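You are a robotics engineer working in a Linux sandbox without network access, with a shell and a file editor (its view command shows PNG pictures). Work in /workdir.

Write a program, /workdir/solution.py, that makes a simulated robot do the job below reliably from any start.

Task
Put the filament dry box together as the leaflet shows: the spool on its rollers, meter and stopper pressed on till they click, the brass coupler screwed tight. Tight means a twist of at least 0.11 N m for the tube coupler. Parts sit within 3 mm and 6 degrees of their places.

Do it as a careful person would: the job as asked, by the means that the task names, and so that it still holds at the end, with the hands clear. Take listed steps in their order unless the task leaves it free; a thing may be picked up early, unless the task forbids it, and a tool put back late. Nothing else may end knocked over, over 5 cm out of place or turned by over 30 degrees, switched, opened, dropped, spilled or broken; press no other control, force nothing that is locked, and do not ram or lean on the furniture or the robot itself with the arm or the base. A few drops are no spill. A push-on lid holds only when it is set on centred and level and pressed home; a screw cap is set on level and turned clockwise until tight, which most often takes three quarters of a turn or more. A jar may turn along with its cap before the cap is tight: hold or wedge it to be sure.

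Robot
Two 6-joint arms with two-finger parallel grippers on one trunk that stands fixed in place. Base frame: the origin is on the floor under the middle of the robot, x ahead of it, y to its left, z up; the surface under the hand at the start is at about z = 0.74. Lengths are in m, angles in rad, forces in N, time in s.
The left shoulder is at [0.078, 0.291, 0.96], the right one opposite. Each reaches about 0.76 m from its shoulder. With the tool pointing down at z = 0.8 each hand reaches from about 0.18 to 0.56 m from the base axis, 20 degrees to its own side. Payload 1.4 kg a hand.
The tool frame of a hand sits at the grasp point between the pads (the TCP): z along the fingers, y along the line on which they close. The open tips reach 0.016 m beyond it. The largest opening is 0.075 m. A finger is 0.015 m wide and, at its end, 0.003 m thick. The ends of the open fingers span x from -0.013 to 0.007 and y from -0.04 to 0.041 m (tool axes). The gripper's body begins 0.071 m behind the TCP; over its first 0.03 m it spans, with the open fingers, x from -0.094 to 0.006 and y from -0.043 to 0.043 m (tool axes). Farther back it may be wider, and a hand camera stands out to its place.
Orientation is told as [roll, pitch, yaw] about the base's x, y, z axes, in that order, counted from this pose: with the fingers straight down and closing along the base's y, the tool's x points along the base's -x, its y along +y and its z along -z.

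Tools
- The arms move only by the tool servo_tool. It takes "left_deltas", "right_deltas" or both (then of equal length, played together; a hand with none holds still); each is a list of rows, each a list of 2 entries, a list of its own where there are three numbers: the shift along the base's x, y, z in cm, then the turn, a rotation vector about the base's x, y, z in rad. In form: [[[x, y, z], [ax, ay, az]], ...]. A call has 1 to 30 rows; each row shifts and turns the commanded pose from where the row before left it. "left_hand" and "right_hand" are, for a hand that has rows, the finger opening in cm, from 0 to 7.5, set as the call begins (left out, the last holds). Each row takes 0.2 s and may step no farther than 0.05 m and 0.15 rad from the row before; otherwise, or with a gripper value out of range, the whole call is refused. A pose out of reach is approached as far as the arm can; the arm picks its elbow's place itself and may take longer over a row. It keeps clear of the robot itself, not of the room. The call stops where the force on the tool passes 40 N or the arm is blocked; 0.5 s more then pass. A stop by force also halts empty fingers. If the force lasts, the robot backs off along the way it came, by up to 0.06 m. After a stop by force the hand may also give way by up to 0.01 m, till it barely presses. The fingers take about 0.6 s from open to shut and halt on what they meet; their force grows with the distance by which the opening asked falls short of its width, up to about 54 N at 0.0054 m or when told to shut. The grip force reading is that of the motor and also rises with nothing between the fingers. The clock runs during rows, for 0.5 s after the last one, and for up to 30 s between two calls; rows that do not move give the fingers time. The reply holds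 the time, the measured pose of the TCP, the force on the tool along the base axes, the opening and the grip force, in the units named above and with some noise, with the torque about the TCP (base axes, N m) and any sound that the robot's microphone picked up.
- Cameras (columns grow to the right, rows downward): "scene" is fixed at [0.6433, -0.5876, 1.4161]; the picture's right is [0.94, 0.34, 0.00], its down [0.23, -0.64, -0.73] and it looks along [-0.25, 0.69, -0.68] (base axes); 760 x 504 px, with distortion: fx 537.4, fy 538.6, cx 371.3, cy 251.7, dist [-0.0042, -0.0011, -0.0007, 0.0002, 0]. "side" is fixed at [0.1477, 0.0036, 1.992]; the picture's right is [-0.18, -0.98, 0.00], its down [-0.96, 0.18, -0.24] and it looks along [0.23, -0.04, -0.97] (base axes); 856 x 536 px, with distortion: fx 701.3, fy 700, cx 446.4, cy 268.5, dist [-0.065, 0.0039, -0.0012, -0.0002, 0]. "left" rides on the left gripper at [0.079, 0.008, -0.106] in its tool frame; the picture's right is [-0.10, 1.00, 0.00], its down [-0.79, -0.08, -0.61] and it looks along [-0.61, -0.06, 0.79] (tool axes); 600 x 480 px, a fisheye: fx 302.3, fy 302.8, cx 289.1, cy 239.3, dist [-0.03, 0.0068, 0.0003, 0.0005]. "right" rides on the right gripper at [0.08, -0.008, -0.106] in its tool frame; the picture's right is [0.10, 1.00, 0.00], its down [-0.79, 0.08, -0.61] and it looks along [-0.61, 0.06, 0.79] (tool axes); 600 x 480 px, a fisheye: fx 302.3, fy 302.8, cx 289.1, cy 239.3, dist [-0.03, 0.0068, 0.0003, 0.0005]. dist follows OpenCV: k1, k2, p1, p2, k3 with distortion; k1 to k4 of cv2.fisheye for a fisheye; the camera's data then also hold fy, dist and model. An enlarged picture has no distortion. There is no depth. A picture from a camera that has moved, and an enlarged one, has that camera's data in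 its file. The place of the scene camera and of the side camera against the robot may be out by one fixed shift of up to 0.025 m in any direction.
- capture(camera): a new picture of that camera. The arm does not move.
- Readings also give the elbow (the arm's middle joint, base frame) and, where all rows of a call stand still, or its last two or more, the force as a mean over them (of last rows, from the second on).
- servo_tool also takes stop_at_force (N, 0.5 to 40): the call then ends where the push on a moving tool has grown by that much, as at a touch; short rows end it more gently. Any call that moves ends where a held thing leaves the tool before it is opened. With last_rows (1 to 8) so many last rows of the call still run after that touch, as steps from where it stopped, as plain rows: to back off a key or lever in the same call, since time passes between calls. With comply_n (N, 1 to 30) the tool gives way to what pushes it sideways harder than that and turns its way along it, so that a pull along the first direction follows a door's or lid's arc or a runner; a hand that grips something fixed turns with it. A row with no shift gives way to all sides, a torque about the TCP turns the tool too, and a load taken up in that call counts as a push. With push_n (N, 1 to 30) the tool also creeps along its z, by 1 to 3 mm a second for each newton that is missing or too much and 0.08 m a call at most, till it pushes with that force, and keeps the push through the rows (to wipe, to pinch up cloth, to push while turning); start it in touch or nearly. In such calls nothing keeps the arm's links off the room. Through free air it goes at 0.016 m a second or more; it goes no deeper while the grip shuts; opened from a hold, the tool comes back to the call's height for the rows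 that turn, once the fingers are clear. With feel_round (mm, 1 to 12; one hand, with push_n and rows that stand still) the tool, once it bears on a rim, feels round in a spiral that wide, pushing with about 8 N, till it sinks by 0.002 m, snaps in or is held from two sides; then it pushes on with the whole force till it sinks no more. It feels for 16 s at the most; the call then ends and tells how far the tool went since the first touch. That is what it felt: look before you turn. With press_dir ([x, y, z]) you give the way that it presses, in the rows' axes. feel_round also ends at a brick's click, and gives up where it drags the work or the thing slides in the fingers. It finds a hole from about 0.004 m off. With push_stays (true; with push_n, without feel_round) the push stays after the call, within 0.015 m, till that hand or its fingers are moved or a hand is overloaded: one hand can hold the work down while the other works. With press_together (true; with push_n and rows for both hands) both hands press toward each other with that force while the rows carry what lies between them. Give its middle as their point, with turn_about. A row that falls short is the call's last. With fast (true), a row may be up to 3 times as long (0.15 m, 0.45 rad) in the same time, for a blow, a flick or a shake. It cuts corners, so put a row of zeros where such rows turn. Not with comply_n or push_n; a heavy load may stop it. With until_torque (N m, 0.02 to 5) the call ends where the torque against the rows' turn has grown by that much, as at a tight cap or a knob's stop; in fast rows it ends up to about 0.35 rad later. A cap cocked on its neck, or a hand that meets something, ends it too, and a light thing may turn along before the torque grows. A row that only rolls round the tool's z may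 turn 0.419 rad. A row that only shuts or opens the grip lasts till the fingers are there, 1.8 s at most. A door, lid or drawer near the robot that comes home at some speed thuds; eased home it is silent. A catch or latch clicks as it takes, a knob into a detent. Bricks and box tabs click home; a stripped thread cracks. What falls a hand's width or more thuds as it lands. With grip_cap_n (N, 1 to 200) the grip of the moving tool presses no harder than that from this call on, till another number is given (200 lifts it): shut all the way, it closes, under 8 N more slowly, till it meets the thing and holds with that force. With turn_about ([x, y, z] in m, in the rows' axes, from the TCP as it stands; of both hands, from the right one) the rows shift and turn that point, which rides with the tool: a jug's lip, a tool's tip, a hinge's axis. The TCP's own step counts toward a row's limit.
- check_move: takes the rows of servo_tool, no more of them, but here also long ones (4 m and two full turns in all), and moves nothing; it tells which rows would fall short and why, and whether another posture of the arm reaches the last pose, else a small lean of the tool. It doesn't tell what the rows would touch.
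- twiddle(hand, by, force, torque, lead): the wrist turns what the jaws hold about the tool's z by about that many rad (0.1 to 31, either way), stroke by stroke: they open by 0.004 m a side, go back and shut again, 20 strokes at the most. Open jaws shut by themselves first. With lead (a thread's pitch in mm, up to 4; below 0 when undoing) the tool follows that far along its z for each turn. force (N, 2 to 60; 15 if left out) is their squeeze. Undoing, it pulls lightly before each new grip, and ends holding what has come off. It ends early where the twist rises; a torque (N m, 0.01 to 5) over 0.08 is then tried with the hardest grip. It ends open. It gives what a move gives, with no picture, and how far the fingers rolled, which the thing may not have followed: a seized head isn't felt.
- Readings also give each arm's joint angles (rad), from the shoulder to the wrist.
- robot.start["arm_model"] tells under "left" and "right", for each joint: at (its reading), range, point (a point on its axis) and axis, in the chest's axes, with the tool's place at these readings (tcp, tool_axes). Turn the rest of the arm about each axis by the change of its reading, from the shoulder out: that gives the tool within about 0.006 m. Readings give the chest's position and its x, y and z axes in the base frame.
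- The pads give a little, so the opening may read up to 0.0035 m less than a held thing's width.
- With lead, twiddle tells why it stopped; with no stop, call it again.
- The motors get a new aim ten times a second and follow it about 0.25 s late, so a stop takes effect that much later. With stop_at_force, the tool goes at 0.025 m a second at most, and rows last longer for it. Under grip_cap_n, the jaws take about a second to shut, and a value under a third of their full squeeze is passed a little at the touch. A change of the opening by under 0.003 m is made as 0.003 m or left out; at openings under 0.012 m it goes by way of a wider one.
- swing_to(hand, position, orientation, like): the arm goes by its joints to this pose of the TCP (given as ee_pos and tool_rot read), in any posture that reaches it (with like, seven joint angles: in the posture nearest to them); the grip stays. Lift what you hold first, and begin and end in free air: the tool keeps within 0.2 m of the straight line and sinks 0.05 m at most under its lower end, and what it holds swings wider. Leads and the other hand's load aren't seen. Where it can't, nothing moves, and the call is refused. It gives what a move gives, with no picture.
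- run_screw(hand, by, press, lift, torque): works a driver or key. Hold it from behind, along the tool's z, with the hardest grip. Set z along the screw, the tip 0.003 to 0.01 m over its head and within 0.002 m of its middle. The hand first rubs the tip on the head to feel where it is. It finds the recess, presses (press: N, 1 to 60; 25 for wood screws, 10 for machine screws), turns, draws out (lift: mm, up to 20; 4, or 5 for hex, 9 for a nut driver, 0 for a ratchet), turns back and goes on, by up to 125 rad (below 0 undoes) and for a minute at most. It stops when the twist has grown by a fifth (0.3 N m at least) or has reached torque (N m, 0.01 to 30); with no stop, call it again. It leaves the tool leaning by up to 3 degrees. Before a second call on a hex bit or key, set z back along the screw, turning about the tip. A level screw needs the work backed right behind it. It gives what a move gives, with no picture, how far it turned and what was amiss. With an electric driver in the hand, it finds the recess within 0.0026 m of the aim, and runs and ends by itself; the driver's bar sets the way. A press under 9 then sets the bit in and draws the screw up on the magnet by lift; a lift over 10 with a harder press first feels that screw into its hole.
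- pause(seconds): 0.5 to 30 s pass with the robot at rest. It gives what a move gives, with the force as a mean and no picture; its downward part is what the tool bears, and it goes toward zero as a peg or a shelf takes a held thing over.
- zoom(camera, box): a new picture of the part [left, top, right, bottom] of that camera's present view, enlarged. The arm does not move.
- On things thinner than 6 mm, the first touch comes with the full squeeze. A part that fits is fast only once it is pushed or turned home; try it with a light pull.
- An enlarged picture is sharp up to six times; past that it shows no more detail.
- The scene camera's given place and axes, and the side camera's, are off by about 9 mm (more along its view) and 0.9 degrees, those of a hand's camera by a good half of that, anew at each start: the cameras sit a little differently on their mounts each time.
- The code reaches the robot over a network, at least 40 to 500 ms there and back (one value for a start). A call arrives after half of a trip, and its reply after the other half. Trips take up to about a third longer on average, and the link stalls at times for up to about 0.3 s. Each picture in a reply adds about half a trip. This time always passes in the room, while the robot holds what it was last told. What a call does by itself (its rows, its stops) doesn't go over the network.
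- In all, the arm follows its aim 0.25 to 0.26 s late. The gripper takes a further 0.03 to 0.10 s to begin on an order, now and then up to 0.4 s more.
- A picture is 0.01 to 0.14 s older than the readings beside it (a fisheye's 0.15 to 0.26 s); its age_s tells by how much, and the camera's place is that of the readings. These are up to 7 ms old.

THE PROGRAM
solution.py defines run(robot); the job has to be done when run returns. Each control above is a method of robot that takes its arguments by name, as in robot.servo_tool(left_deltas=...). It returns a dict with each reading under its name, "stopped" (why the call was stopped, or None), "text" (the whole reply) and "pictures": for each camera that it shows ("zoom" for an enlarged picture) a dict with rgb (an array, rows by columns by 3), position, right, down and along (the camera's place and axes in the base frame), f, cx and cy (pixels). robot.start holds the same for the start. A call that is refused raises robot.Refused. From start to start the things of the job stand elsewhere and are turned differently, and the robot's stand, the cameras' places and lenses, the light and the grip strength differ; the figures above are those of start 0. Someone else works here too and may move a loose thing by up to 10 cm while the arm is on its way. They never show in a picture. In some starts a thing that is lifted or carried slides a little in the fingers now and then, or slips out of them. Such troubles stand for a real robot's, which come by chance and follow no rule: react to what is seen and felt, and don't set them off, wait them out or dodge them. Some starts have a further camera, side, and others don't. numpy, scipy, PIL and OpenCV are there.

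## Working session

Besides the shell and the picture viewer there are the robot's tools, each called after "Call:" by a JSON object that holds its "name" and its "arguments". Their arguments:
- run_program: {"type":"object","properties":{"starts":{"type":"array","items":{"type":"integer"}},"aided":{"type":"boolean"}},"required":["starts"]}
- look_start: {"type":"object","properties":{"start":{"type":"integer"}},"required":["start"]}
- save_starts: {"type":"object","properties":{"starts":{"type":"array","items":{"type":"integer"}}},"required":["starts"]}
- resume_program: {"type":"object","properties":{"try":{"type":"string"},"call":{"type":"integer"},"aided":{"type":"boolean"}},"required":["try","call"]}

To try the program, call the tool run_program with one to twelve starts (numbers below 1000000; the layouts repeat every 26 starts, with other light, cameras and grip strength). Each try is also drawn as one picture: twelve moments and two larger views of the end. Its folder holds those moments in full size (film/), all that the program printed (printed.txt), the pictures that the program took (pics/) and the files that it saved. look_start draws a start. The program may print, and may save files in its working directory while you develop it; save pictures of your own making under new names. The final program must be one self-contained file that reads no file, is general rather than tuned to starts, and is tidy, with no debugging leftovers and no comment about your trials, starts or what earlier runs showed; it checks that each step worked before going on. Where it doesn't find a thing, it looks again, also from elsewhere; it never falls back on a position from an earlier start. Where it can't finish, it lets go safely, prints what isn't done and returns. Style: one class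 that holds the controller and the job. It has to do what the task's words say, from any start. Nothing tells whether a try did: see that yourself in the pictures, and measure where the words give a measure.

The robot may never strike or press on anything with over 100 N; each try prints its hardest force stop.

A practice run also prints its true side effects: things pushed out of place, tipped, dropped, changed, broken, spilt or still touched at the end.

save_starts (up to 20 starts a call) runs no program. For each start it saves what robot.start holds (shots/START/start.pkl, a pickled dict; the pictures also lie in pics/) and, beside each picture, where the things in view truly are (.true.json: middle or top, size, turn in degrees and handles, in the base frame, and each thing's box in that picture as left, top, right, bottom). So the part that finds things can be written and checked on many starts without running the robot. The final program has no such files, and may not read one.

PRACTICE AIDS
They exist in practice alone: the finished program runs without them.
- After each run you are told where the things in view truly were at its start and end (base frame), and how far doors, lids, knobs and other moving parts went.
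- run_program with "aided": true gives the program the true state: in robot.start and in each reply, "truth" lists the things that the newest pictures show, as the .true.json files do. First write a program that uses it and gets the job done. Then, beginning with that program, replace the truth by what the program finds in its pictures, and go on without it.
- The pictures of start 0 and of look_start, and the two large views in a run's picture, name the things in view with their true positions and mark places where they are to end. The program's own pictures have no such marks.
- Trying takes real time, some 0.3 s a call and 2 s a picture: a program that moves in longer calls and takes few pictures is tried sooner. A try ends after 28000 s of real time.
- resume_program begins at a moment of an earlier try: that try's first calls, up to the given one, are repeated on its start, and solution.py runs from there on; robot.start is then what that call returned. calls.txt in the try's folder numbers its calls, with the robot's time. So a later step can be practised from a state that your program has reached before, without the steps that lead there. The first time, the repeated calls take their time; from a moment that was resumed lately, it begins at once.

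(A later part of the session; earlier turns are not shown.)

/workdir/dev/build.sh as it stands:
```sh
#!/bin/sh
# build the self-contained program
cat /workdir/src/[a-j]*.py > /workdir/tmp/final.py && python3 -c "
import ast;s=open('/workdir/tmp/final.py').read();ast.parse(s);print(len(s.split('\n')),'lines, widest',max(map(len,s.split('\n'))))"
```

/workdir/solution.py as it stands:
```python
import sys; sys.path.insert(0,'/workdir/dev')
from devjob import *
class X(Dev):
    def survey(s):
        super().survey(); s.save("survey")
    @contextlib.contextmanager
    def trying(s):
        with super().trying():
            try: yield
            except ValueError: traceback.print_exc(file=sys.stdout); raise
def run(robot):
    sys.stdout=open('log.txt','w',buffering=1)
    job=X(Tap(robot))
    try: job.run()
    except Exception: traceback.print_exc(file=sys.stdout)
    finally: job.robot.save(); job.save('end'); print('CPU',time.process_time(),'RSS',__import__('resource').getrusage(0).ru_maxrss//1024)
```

```bash
cd /workdir && cat src/e_kinds.py src/h_survey.py
```

```text
# ---------------------------------------------------------------- what is known of each kind of thing

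def attitudes(tilts, yaws, axis=Y):
    """Ways to lie: each a tilt with the yaws that it may have, all in degrees."""
    return [(spin(axis * tilt * DEG), yaws) for tilt in tilts]


def filling(solid):
    """Balls (x, y, z, radius) that fill a box or drum."""
    radius = np.clip(solid.half.min() / 2, min(solid.half.min(), 5 * MM), 20 * MM)
    inner = solid.half - radius
    points = block(*(np.linspace(-half, half, int(np.ceil(half / radius / 0.9)) + 1) for half in inner))
    if solid.round:
        points[:, :2] *= np.minimum(1, inner[0] / np.maximum(length(points[:, :2]), 1e-9))[:, None]
    return np.c_[carry(solid.frame, points), np.full(len(points), radius)]


def kind(name, paints, voxel, rests, solids):
    """paints: the colours it is searched by; voxel: the search's grain in mm; rests: how it may lie;
    solids: the room it takes up."""
    balls = np.concatenate([filling(solid) for solid in solids])
    return Record(name=name, shape=SHAPES[name], paints=paints, voxel=voxel * MM, rests=rests, solids=solids, balls=balls,
                  core=np.random.default_rng(0).choice(balls[:, :3], 30), size=length(SHAPES[name].high - SHAPES[name].low))


HALF_TURN, FULL_TURN, FLAT = range(0, 180, 15), range(0, 360, 15), attitudes([0], [0])
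HOOD = [upright_box((-99, 99), (-44, 44), (0, 143)), upright_box((-22, 22), (-7, 7), (140, 167)),
        upright_drum(24.3, (140, 149.3), (-62, 0)), upright_drum(5, (140, 151), (46, -22)), upright_drum(5, (140, 151), (76, 16))]
KINDS = {k.name: k for k in (
    kind("base", ["teal"], 10, attitudes([0], range(0, 180, 9)),
         [upright_box((-102, 102), (-48, 48), (0, 7)), upright_box((-95, 95), (31, 40), (0, 29)),
          upright_box((-95, 95), (-40, -31), (0, 29)), upright_box((62, 94), (-31, 31), (0, 24)),
          upright_box((-94, -62), (-31, 31), (0, 24))]),
    kind("loaded base", ["teal", "purple"], 10, attitudes([0], range(0, 180, 9)), [upright_box((-102, 102), (-48, 48), (0, 139))]),
    kind("hood", ["teal"], 10, attitudes([0], range(0, 360, 9)), HOOD),
    kind("fallen hood", ["green"], 10, attitudes(range(0, 105, 8), range(0, 360, 9), X) + attitudes([10, 20, 30], range(0, 360, 9)), HOOD),
    kind("leaflet", ["paper"], 10, attitudes([0], range(-40, 41, 4)),
         [box(pose(turn(Y * LEAFLET_SLANT), (0.078, 0, 0.127)), (0.005, 0.21, 0.15)), upright_box((60, 230), (-210, 210), (0, 100))]),
    kind("basket", ["paper"], 10, attitudes([0], range(0, 180, 9)),
         [upright_box((-149, 149), (-119, 119), (0, 63)), upright_box((-115, 115), (-80, 80), (0, 100))]),
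    kind("board", ["lit grey", "pale"], 10, attitudes([0], range(0, 360, 3)),
         [upright_box((-285, 285), (-150, 150), (0, 6)), upright_box((147, 243), (-110, -42), (0, 8.5)),
          upright_box((147, 243), (-110, -101), (0, 18)), upright_box((147, 243), (-51, -42), (0, 18)),
          upright_box((156, 244), (50, 110), (0, 12)), upright_box((156, 172), (50, 110), (0, 21)),
          upright_box((228, 244), (50, 110), (0, 21)),
          upright_box((-580, -315), (-135, 135), (0, 36))]),      # the folded shirts beside it, less what they give
    kind("spool", ["purple", "lit card"], 7, attitudes([90], HALF_TURN) + attitudes([70, 52, 35], FULL_TURN) + FLAT,
         [upright_drum(60, (-22, 22))]),
    kind("cartridge", ["lit grey", "lit granule"], 4,
         attitudes([0, 90], HALF_TURN) + attitudes([30, 62], FULL_TURN) + attitudes([90], HALF_TURN, X),
         [upright_box((-11, 11), (-25, 25), (-29, 29))]),
    kind("roller", ["lit white"], 4, attitudes([90], HALF_TURN) + FLAT,
         [upright_drum(8, (-36.5, 36.5)), upright_drum(10.5, (24, 29.6)), upright_drum(10.5, (-29.6, -24))]),
    kind("meter", ["black", "lit display"], 4, attitudes([0], range(0, 180, 20)), [upright_drum(20.5, (-8, 8))]),
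    kind("stopper", ["red"], 4, FLAT + attitudes([90], range(0, 360, 30)), [upright_drum(8.5, (-7.7, 7.7))]),
    kind("coupler", ["lit brass", "blue"], 4, FLAT + attitudes([100], range(0, 360, 30)) + attitudes([180], [0]),
         [upright_drum(11, (-9, 3)), upright_drum(7, (0, 9))]),
)}

PAD = np.array([1, 0, 10.5]) * MM        # where the pads bear on a small thing, in the tool frame


def grips(*families):
    """Tool poses in a part's frame. Each family is (point between the pads in mm, closing axis, the fingers'
    direction, pitches about the closing axis in degrees, width in mm, cost)."""
    tools, widths, costs = [], [], []
    for point, closing, fingers, pitches, width, cost in families:
        upright = pose(np.c_[np.cross(closing, fingers), closing, fingers], np.array(point) * MM)
        tools += [upright @ spin(Y * pitch * DEG) @ shift(-PAD) for pitch in pitches]
        widths += [width * MM] * len(pitches)
        costs += [cost] * len(pitches)
    return Record(tools=np.array(tools), widths=np.array(widths), costs=np.array(costs, float))


# Poses of the shut hand that put the lowest edge of its fingertips on the origin, from above.
TIPS = np.array([0.6, 0, 16]) * MM
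POKES = np.array([spin(Z * yaw * DEG) @ spin(Y * (180 + pitch) * DEG) @ shift(X * np.sign(pitch) * 4 * MM - TIPS)
                  for yaw in range(0, 360, 15) for pitch in range(-45, 36, 10)])


def pinches(level, closing, pitches, width):
    """Families of grips on a round part from above. The fingertips reach down to a level of the part, in mm,
    and stay clear of the table if it lies on its side."""
    families = []
    for pitch in pitches:
        cos, sin = np.cos(pitch * DEG), np.sin(pitch * DEG)
        back = np.sign(sin) * max(0, 5.5 * abs(sin) + 6 * abs(cos) + 2.7 - width / 2)
        families.append((np.cross(closing, Z) * back + Z * (level + 5.5 * cos + 5 * abs(sin)), closing, -Z, [pitch], width, 0))
    return families


def pick_ups(width, height):
    """Families of further grips that only serve to take a small drum that lies on its side or upside down."""
    return ([((1.5, 0, 0), side * Y, -X, range(-50, 51, 10), width, 0.3) for side in (-1, 1)]
            + [((1.5, 0, 0), side * Z, -X, [0], height, 0.3) for side in (-1, 1)]
            + [(point * [-1, 1, -1], Y, Z, *rest) for point, _, _, *rest in pinches(-3, Y, (-50, -40, 20, 30), width)])


def handling(name, squeeze, weight, rim, looks, leeway, turns, stands, grips):
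    """squeeze and weight in N; rim: the height over its seat at which a part that is off centre lands, and looks: those
    at which it is lined up, in mm; leeway: how far aside, up (mm) and turned (degrees) it may seem when it is seated;
    turns: its symmetries; stands: the attitudes in which it may be put aside."""
    vars(KINDS[name]).update(squeeze=squeeze, weight=weight, rim=rim * MM, looks=np.array(looks) * MM,
                             leeway=np.multiply(leeway, [MM, MM, DEG]), turns=np.array(turns), stands=stands, grips=grips)


def yawed(step, span=180, attitude=np.eye(4)):
    return [each @ attitude for each in spins(Z, np.arange(0, span, step) * DEG)]


ON_SIDE, ROUND = spin(Y * np.pi / 2), yawed(10, 360)
ROUND_BOTH_WAYS = ROUND + yawed(10, 360, spin(X * np.pi))
ANY_WAY_DOWN = [np.eye(4)] + yawed(90, 360, ON_SIDE) + yawed(180, 360, spin(X * 110 * DEG))      # the last drop on their side
SLIGHT, STEEP = range(-40, 41, 10), range(-70, 71, 10)
handling("roller", 20, 0.2, 17.5, (36, 24), (4, 4, 6), ROUND_BOTH_WAYS, yawed(45, 180, ON_SIDE),
         grips(*[((1, 0, z), Y, -X, STEEP, 16, abs(z) / 40) for z in (-10, 0, 10)],
               ((9.5, 0, 0), Z, -X, [0], 59.2, 3)))      # by its end faces, above the pins
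handling("cartridge", 20, 0.4, 16.5, (35, 23), (4, 5, 6), [np.eye(4)] + [spin(axis * np.pi) for axis in (X, Y, Z)],
         yawed(45) + yawed(45, 180, ON_SIDE),
         grips(*[((0, 0, z), X, -Z, STEEP, 22, cost) for z, cost in ((12, 0), (19, 0.3))],
               *[((0, 0, z), Y, -Z, STEEP, 50, cost) for z, cost in ((12, 0.15), (19, 0.45))],
               ((0, 0, 0), Y, -X, SLIGHT, 50, 0.3)))
handling("spool", 30, 3.0, 4.5, (40, 26, 11), (2.8, 3.5, 3.5), ROUND_BOTH_WAYS, yawed(30, 180, ON_SIDE),
         grips(*[((r, 0, 0), Z, -X, range(-45, 46, 15), 44, cost) for r, cost in ((33, 0), (45, 0.5))],
               *[((36.5, side * aside, 14), side * X, -Z, [pitch], 47.5, 2)      # by the hub's hole and the rim
                 for side in (-1, 1) for pitch, aside in ((-40, -4), (-30, -1), (-20, 2), (-10, 4), (0, 6))]))
handling("hood", 50, 2.5, 21.5, (146, 136, 75, 40, 28), (4, 4, 2.5), [np.eye(4)], yawed(45, 360),
         grips(*[((0, 0, 153), axis * s, -Z, range(-50, 51, 5), width, cost)
                 for axis, width, cost in ((X, 44, 0), (Y, 14, 1)) for s in (-1, 1)]))
handling("meter", 25, 0.2, 6.3, (25, 13), (4, 3.8, 5), [np.eye(4)], yawed(60, 360),
         grips(*[family for each in ROUND for family in pinches(0.5, each[:3, 0], SLIGHT, 41)]))
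handling("stopper", 25, 0.05, 8.2, (27, 15), (4, 4.5, 10), ROUND, ANY_WAY_DOWN,
         grips(*pinches(-2.7, Y, STEEP, 17), *pick_ups(17, 15.4)))
handling("coupler", 20, 0.2, 9, (28, 16), (4, 7, 10), ROUND, ANY_WAY_DOWN,
         grips(*pinches(-4.5, Y, STEEP, 21.6), *pick_ups(21.6, 18)))


def seats(*places, attitude=np.eye(4)):
    return [shift(np.array(place) * MM) @ attitude for place in places]


# Where each kind of part belongs: the thing that carries it, and its poses in that thing's frame.
SEATS = {
    "roller": ("base", seats((-36, 0, 22), (36, 0, 22), attitude=spin(X * np.pi / 2))),
    "cartridge": ("base", seats((-78, 0, 36.5), (78, 0, 36.5))),
    "spool": ("base", seats((0, 0, 79), attitude=spin(X * np.pi / 2))),
    "hood": ("base", seats((0, 0, 7.5)) + seats((0, 0, 7.5), attitude=spin(Z * np.pi))),
    "stopper": ("hood", seats((46, -22, 150))),
    "meter": ("hood", seats((-62, 0, 151))),
    "coupler": ("hood", seats((76, 16, 152))),
}

PARTS = ("roller 1", "roller 2", "cartridge 1", "cartridge 2", "spool", "hood", "stopper", "meter", "coupler")
SEARCH_ORDER = ("leaflet", "spool", "basket", "meter", "stopper", "coupler", *PARTS[:4], "board")
STEPS = (PARTS[:4], PARTS[2:5], PARTS[5:])      # parts that are checked together
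PRESSED = ("stopper", "meter")
SMALL = ("stopper", "coupler")
FASTENED = (*PRESSED, "coupler")
PRESSING = (9, 15, 21, 26, 31, 35, 39)    # N
SCREW_STEP = 2.8 * DEG
RISING = 0.14                             # N m, the most twist that the joints' friction shows by itself
RESISTING = ((0.33, 1), (0.27, 2), (0.2, 8))      # twists that end a stroke when they are read so many steps running
AT_ONCE = 12                              # steps within which a tight coupler resists
MOST_TURNS = 7                            # a coupler that turns on for longer has not caught its thread
HARD, BEARING = 50, 4.5                   # N, the grip and the push while screwing

FURNITURE = [upright_box((-1000, 2000), (-2000, 2000), (0, 740)), *BODY]
UNSEEN = [upright_box((150, 1000), (-1000, 1000), (700, 920)), upright_box((590, 1000), (-1000, 1000), (700, 1020))]
WORK_AREA = np.array([[0.16, -0.72], [0.76, 0.46]])

    def others(self, thing):
        """The shapes and poses of all things but one."""
        return [(other.kind.shape, other.pose) for other in self.things.values() if other is not thing]

    def move(self, thing, motion):
        """Note that a thing has moved, and so the parts that sit on it."""
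        for each in self.things.values():
            if each is thing or rides_on(each, thing):
                each.pose = nudged(np.eye(4), between(np.eye(4), motion @ each.pose))

    def shift_to(self, thing, frame):
        """Note a new pose of a thing. A seated hood takes the base along."""
        if thing.name == "hood" and thing.carrier:
            self.move(thing.carrier, footprint(frame) @ inverse(footprint(thing.pose)))
        self.move(thing, frame @ inverse(thing.pose))

    def close_up(self, arm, thing, margin=0.012):
        model = thing.kind.shape
        return self.look_at(arm, carry(thing.pose, model.centre), 0.42 * length(model.high - model.low) + margin)

    def best_fit(self, thing, view, start, likely, possible, steps, reach, enough):
        """Fit a thing's shape to a view. While its support is not enough, it is also tried from some steps away,
        and such a fit is taken if it explains clearly more of the picture.

        likely and possible are the errors of the pose to start from, each as six columns of small motions.
        """
        attempt = functools.partial(fit, thing.kind.shape, views=[view], count=int(400 + 5000 * thing.kind.size), others=self.others(thing))
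        best = attempt(start, spread=likely @ likely.T, reaches=[each for each in (6, 4, 3, 2, 1, 0.7, 0.5) if each <= reach])
        to_beat = 1.15 * best.explained + 0.006
        for step in steps:
            if best.support < enough and best.seen > GLIMPSE:
                other = attempt(nudged(start, step), spread=possible @ possible.T, reaches=(reach + 4, 4, 2, 1, 0.7, 0.5))
                merit = other.explained / (1 + 1.5 * length(between(start, other.pose)[3:]))
                if merit > to_beat and other.seen > GLIMPSE:
                    best, to_beat = other, merit
        return best

    def refit(self, thing, view, spread=(0.003, 0.04), least=SURE):
        """Refine a thing's pose from one view; returns False if the view shows that it is not there."""
        start, likely, possible = thing.pose, np.repeat(spread, 3), np.repeat((0.005, min(0.1, 0.006 / thing.kind.size)), 3)
        if is_level(thing):
            start = standing(top_of(thing), heading(start)) @ shift(-Z * thing.kind.shape.high[2])
            likely[3:5] = possible[3:5] = OFF_LEVEL
        steps = np.c_[1.6 * ring(8), self.random.normal(size=(8, 4)) * [0.4, 1, 1, 1]] * possible
        found = self.best_fit(thing, view, start, np.diag(likely), np.diag(possible), steps, 6, CLEAR)
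        if found.support >= least:
            self.shift_to(thing, found.pose)
        return found.support >= least or found.seen <= GLIMPSE

    def track(self, carrier, view):
        """Refit a thing that should have stayed in its place and may be largely hidden."""
        return self.refit(carrier, view, (0.002, 0.01), 0.7 * SURE)

    # ------------------------------------------------------------ finding things

    def viewpoints(self, arm, points, distances, count=2500):
        """Random free postures in which the hand's camera looks down at one of the points, with the camera's poses."""
        draw = self.random.uniform
        targets = points[self.random.integers(len(points), size=count)]
        bearing = np.arctan2(targets[:, 1] - arm.foot[1, 3], targets[:, 0] - arm.foot[0, 3])
        tools = (spins(Z, bearing) @ spins(Y, draw(-0.8, 0.3, count)) @ spins(X, draw(-0.4, 0.4, count))
                 @ spins(Z, draw(-1.9, 1.9, count)) @ spin(Y * np.pi))
        rays = sight_lines(arm.lens, draw((0.3, 0.15), (0.7, 0.4), (count, 2)) * arm.size) * draw(*distances, (count, 1))
        tools[:, :3, 3] = targets - (tools[:, :3, :3] @ carry(arm.mount, rays)[..., None])[..., 0]
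        joints = joints_for(arm, tools)
        good = (joint_room(joints) > 0.07) & (joints[:, 2] > 0.85) & (tools[:, 2, 3] > 0.83)
        good[good] = arm_clearance(arm, joints[good], self.balls_of(arm, OPEN), self.obstacles()) > PADDING
        return joints[good], tools[good] @ arm.mount

    def sight_quality(self, arm, cameras, points):
        """For each camera pose, how well it shows each point: 0 if hidden, 1 from straight above at 0.3 m."""
        pixels = np.clip(project(arm.lens, carry_each(np.linalg.inv(cameras), points)), 0, arm.size - 1).astype(int)
        solids = [solid for solid in self.obstacles() if all(solid is not space for space in self.unseen)]
        offsets = cameras[:, None, :3, 3] - points
        steep = unit(offsets)[..., 2]
        return (arm.sight[pixels[..., 1], pixels[..., 0]] * in_sight(cameras[:, None, :3, 3], points, solids)
                * (steep > 0.6) * steep * 0.3 / length(offsets))

    def vantage(self, arm, spots, wanted, distances, bonus=None):
        """Go where the hand's camera best shows the wanted spots; returns how much each is wanted after that."""
        joints, cameras = self.viewpoints(arm, spots[wanted > 0.3 * np.median(wanted)], distances)
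        quality = self.sight_quality(arm, cameras, spots)
        gain = quality @ wanted
        gain = gain / max(gain.max(initial=0), 1e-9) - 0.1 * np.abs(joints - arm.joints).max(1)
        for best in np.argsort(-gain - (bonus(joints, cameras) if bonus else 0))[:5]:
            with contextlib.suppress(NoWay):
                self.travel(arm, joints[best], OPEN)
                return wanted * (1 - 0.6 * np.minimum(quality[best], 1))
        raise NoWay(f"no place for the {arm.name} hand to look from")

    def survey(self):
        """Look over the table with both hands, learn the arms' errors from the base, and find the things.

        Parts that are not found for sure are noted as lost.
        """
        spots, wanted = spots_in(np.array([[0.19, -0.55], [0.7, 0.41]]), 0.05), 1.0
        for arm in self.arms[::-1]:
            self.choose(arm)
            arm.sight = cv2.erode(open_sight(self.picture(arm)), np.ones((25, 25)), borderValue=0)
            own_side, own_fingers, support = np.where(spots[:, 1] * arm.side > -0.17, 1, 0.05), [], 0
            for step in range(12):
                known = [s.joints for s in self.sightings if s.arm is arm]
                if len(known) >= 6 and step >= 7:
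                    break
                bonus = functools.partial(self.new_look_at_base, arm, known) if len(known) < 6 else None
                wanted = self.vantage(arm, spots, wanted * own_side, (0.33, 0.47), bonus) / own_side
                if step < 2 or step < 5 and support < CLEAR:
                    own_fingers.append(self.look_at(arm, true_tool(arm)[:3, 3], 0.05))
                    support = self.sight_fingers(arm, own_fingers)
                self.views.append(self.picture(arm))
                self.sight_base(self.views[-1])
                self.views[-1].blurs.clear()
            self.park(arm)
            self.views = [self.posed(view) for view in self.views]
            sure = self.identify("hood")
        doubtful = ["hood"] * (not sure) + [name for name in SEARCH_ORDER if not self.identify(name) and name in PARTS]
        if "base" not in self.things or "board" not in self.things:
            raise Trouble("the base and its board were not found")
        self.board, self.unseen, self.views = self.things.pop("board"), [], []
        self.lost = [self.things.setdefault(name, new_thing(name, shift(-Z) @ self.board.pose)) for name in doubtful]

    def new_look_at_base(self, arm, known, joints, cameras):
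        """What it is worth to see the base from postures unlike the known ones."""
        base = self.things.get("base")
        outline = carry(base.pose if base else standing([0.46, -0.04, BOARD]), block((-0.1, 0.1), (-0.05, 0.05), (0.031,)))
        novelty = np.min([length((joints - q) * [2, 1, 1, 1, 2, 0.6]) for q in known] + [np.full(len(joints), 1.5)], 0)
        return self.sight_quality(arm, cameras, outline).all(1) * (0.3 + 0.5 * novelty)

    def identify(self, name):
        """Take the best candidate in the survey's views for a thing; returns whether it is a good one."""
        kind = KINDS[name.split()[0]]
        self.things.pop(name, None)
        found = candidates(kind, self.views, WORK_AREA, [TABLE + 0.003 * (kind.size < LARGE)], self.things.values())
        if found:
            self.things[name] = new_thing(name, found[0].pose)
            self.orient(self.things[name], self.views)
        return bool(found) and found[0].score > 0.7 * LIKELY

    def orient(self, thing, views):
        """Tell how a part lies that looks much the same in several ways."""
        if thing.name not in ("hood", *FASTENED) or thing.carrier and thing.name != "hood":
            return
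        views = best_views(views, carry(thing.pose, thing.kind.core), self.others(thing), 5)
        attempt = functools.partial(fit, thing.kind.shape, views=views, spread=np.repeat([0.002, 0.002 / thing.kind.size], 3),
                                    reaches=(5, 3, 2, 1), count=int(150 + 4000 * thing.kind.size), others=self.others(thing))
        if thing.name in SMALL:
            rests = [standing(thing.pose[:3, 3], yaw * DEG) @ tilt for tilt, yaws in thing.kind.rests for yaw in yaws]
            best = max(map(attempt, rests), key=lambda found: found.explained)
            if best.explained > 1.1 * attempt(thing.pose).explained + 0.004:
                thing.pose = best.pose
        if thing.name == "stopper":
            thing.pose = thing.pose @ spin(X * np.pi * is_upside_down(thing.pose, views))
        elif thing.name == "meter":
            thing.pose = thing.pose @ spin(Z * np.pi * reads_upside_down(thing.pose, views))
        elif thing.name == "hood" and not any(other.carrier is thing for other in self.things.values()):
            if attempt(thing.pose @ spin(Z * np.pi)).explained > 1.06 * attempt(thing.pose).explained:
                thing.pose = thing.pose @ spin(Z * np.pi)

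    def examine(self, arm, thing):
        """Have a close look at a loose part; returns whether it lies the way that it was thought to."""
        view, before = self.close_up(arm, thing, 0.02), thing.pose
        if not self.refit(thing, view, (0.004, 0.08)):
            raise self.missing(thing)
        self.orient(thing, [view])
        return length(between(before, thing.pose)[3:]) < 30 * DEG

    def study(self, thing):
        """Look along a small part that lies on its side, to tell its ends apart."""
        def end_on(_, cameras):
            shown = self.sight_quality(arm, cameras, spots).all(1)
            return 3 * shown * np.abs(unit(cameras[:, :3, 3] - thing.pose[:3, 3]) @ thing.pose[:3, 2])

        spots = thing.pose[:3, 3] + block((-0.02, 0.02), (-0.02, 0.02), (0.014,))
        for arm in self.nearest_first(thing.pose):
            with contextlib.suppress(NoWay):
                self.choose(arm)
                self.vantage(arm, spots, np.ones(len(spots)), (0.16, 0.28), end_on)
                return self.examine(arm, thing)

    def find(self, thing):
        """Look for a thing that isn't where it was. A base is known by what is on it."""
        hood, spool = self.things["hood"], self.things["spool"]
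        if thing.name != "base":
            self.search_for(thing, KINDS["fallen hood"] if thing is hood and hood.carrier is None else thing.kind)
        elif length(hood.pose[:2, 3] - thing.pose[:2, 3]) < 0.04:
            beneath = inverse(footprint(hood.pose)) @ footprint(thing.pose)
            self.search_for(hood, hood.kind)
            self.move(thing, footprint(hood.pose) @ beneath @ inverse(footprint(thing.pose)))
        else:
            self.search_for(thing, KINDS["loaded base"] if spool.carrier else thing.kind)

    def search_for(self, thing, kind):
        """Look for a thing of some appearance: round its last place first, then all over the table."""
        place, views = thing.pose[:3, 3], []
        rest = [other for other in self.things.values() if other is not thing and not rides_on(other, thing)]
        for radius, count in ((0.14, 4), (0.24, 4), (1, 10)):
            area = np.clip([place[:2] - radius, place[:2] + radius], *WORK_AREA)
            spots = spots_in(area, min(radius / 4, 0.05))
            wanted = 1 / (0.5 + length(spots[:, :2] - place[:2]) / radius)
            self.unseen = [upright_box(*area.T / MM, (700, (BOARD + min(kind.size, 0.175)) / MM))]
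            tops = [carry(other.pose, other.kind.shape.corners)[:, 2].max() for other in rest
                    if other.kind.name != "leaflet" and length(other.pose[:2, 3] - place[:2]) < radius + other.kind.size / 2]
            for arm in self.nearest_first(thing.pose)[:1 if radius < 0.2 else 2]:
                self.choose(arm)
                for _ in range(count if radius < 0.2 else count // 2):
                    wanted = self.vantage(arm, spots, wanted, (0.22, 0.33) if radius < 0.2 else (0.3, 0.45))
                    views.append(self.picture(arm))
            for top in (0, max(tops, default=0))[:1 if thing.name == "base" else 2]:
                levels = np.arange(TABLE + 0.003, max(top + 0.005, BOARD), 2.5 * kind.voxel)
                found = candidates(kind, views, area, levels, rest)
                if found and found[0].score > (LIKELY if radius < 1 else 0.7 * LIKELY):
                    keeps_way = thing.name == "base" or thing.name == "hood" and thing.carrier is not None
                    turned_round = keeps_way and found[0].pose[:3, 0] @ thing.pose[:3, 0] < 0
                    self.shift_to(thing, found[0].pose @ spin(Z * np.pi * turned_round))
                    self.orient(thing, views)
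                    self.unseen = []
                    return
        raise Trouble(f"the {thing.name} was not found")

    def sight_base(self, view):
        """Use a view of the base, where it shows well, to refine the calibration."""
        base, arm = self.things.get("base"), view.arm
        guesses = [base.pose] if base else []
        if not any(s.arm is arm for s in self.sightings):
            guesses += [g.pose for g in distinct(search(KINDS["base"], [view], WORK_AREA, [BOARD]), 0.04, 0.3)[:3]]
        fits = [fit(SHAPES["base"], guess, [view], [0.03] * 3 + [0.1] * 3, (25, 15, 8, 4, 2, 1, 1)) for guess in guesses]
        found = max(fits, key=lambda f: f.support, default=None)
        if found is None or found.support < 0.42 or found.seen < 0.2:
            return found
        if base is None:
            base = self.things["base"] = new_thing("base", found.pose)
        if found.pose[:3, 0] @ base.pose[:3, 0] < 0:
            found.pose = found.pose @ spin(Z * np.pi)
        self.sightings.append(Record(arm=arm, joints=view.joints, from_camera=inverse(view.pose) @ found.pose))
        errors, base.pose = calibrate(self.arms, self.sightings, base.pose)
        for each, values in zip(self.arms, errors):
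            each.errors = values
        return found
```

```bash
cd /workdir && sh dev/build.sh && cp tmp/final.py solution.py && cp tmp/final.py bak/final_038.py && cp -r src bak/src_038; df -h /workdir | tail -1; du -sh runs
```

```text
2256 lines, widest 140
/dev/vda        252G   12G   70G  15% /
9.9G	runs
```

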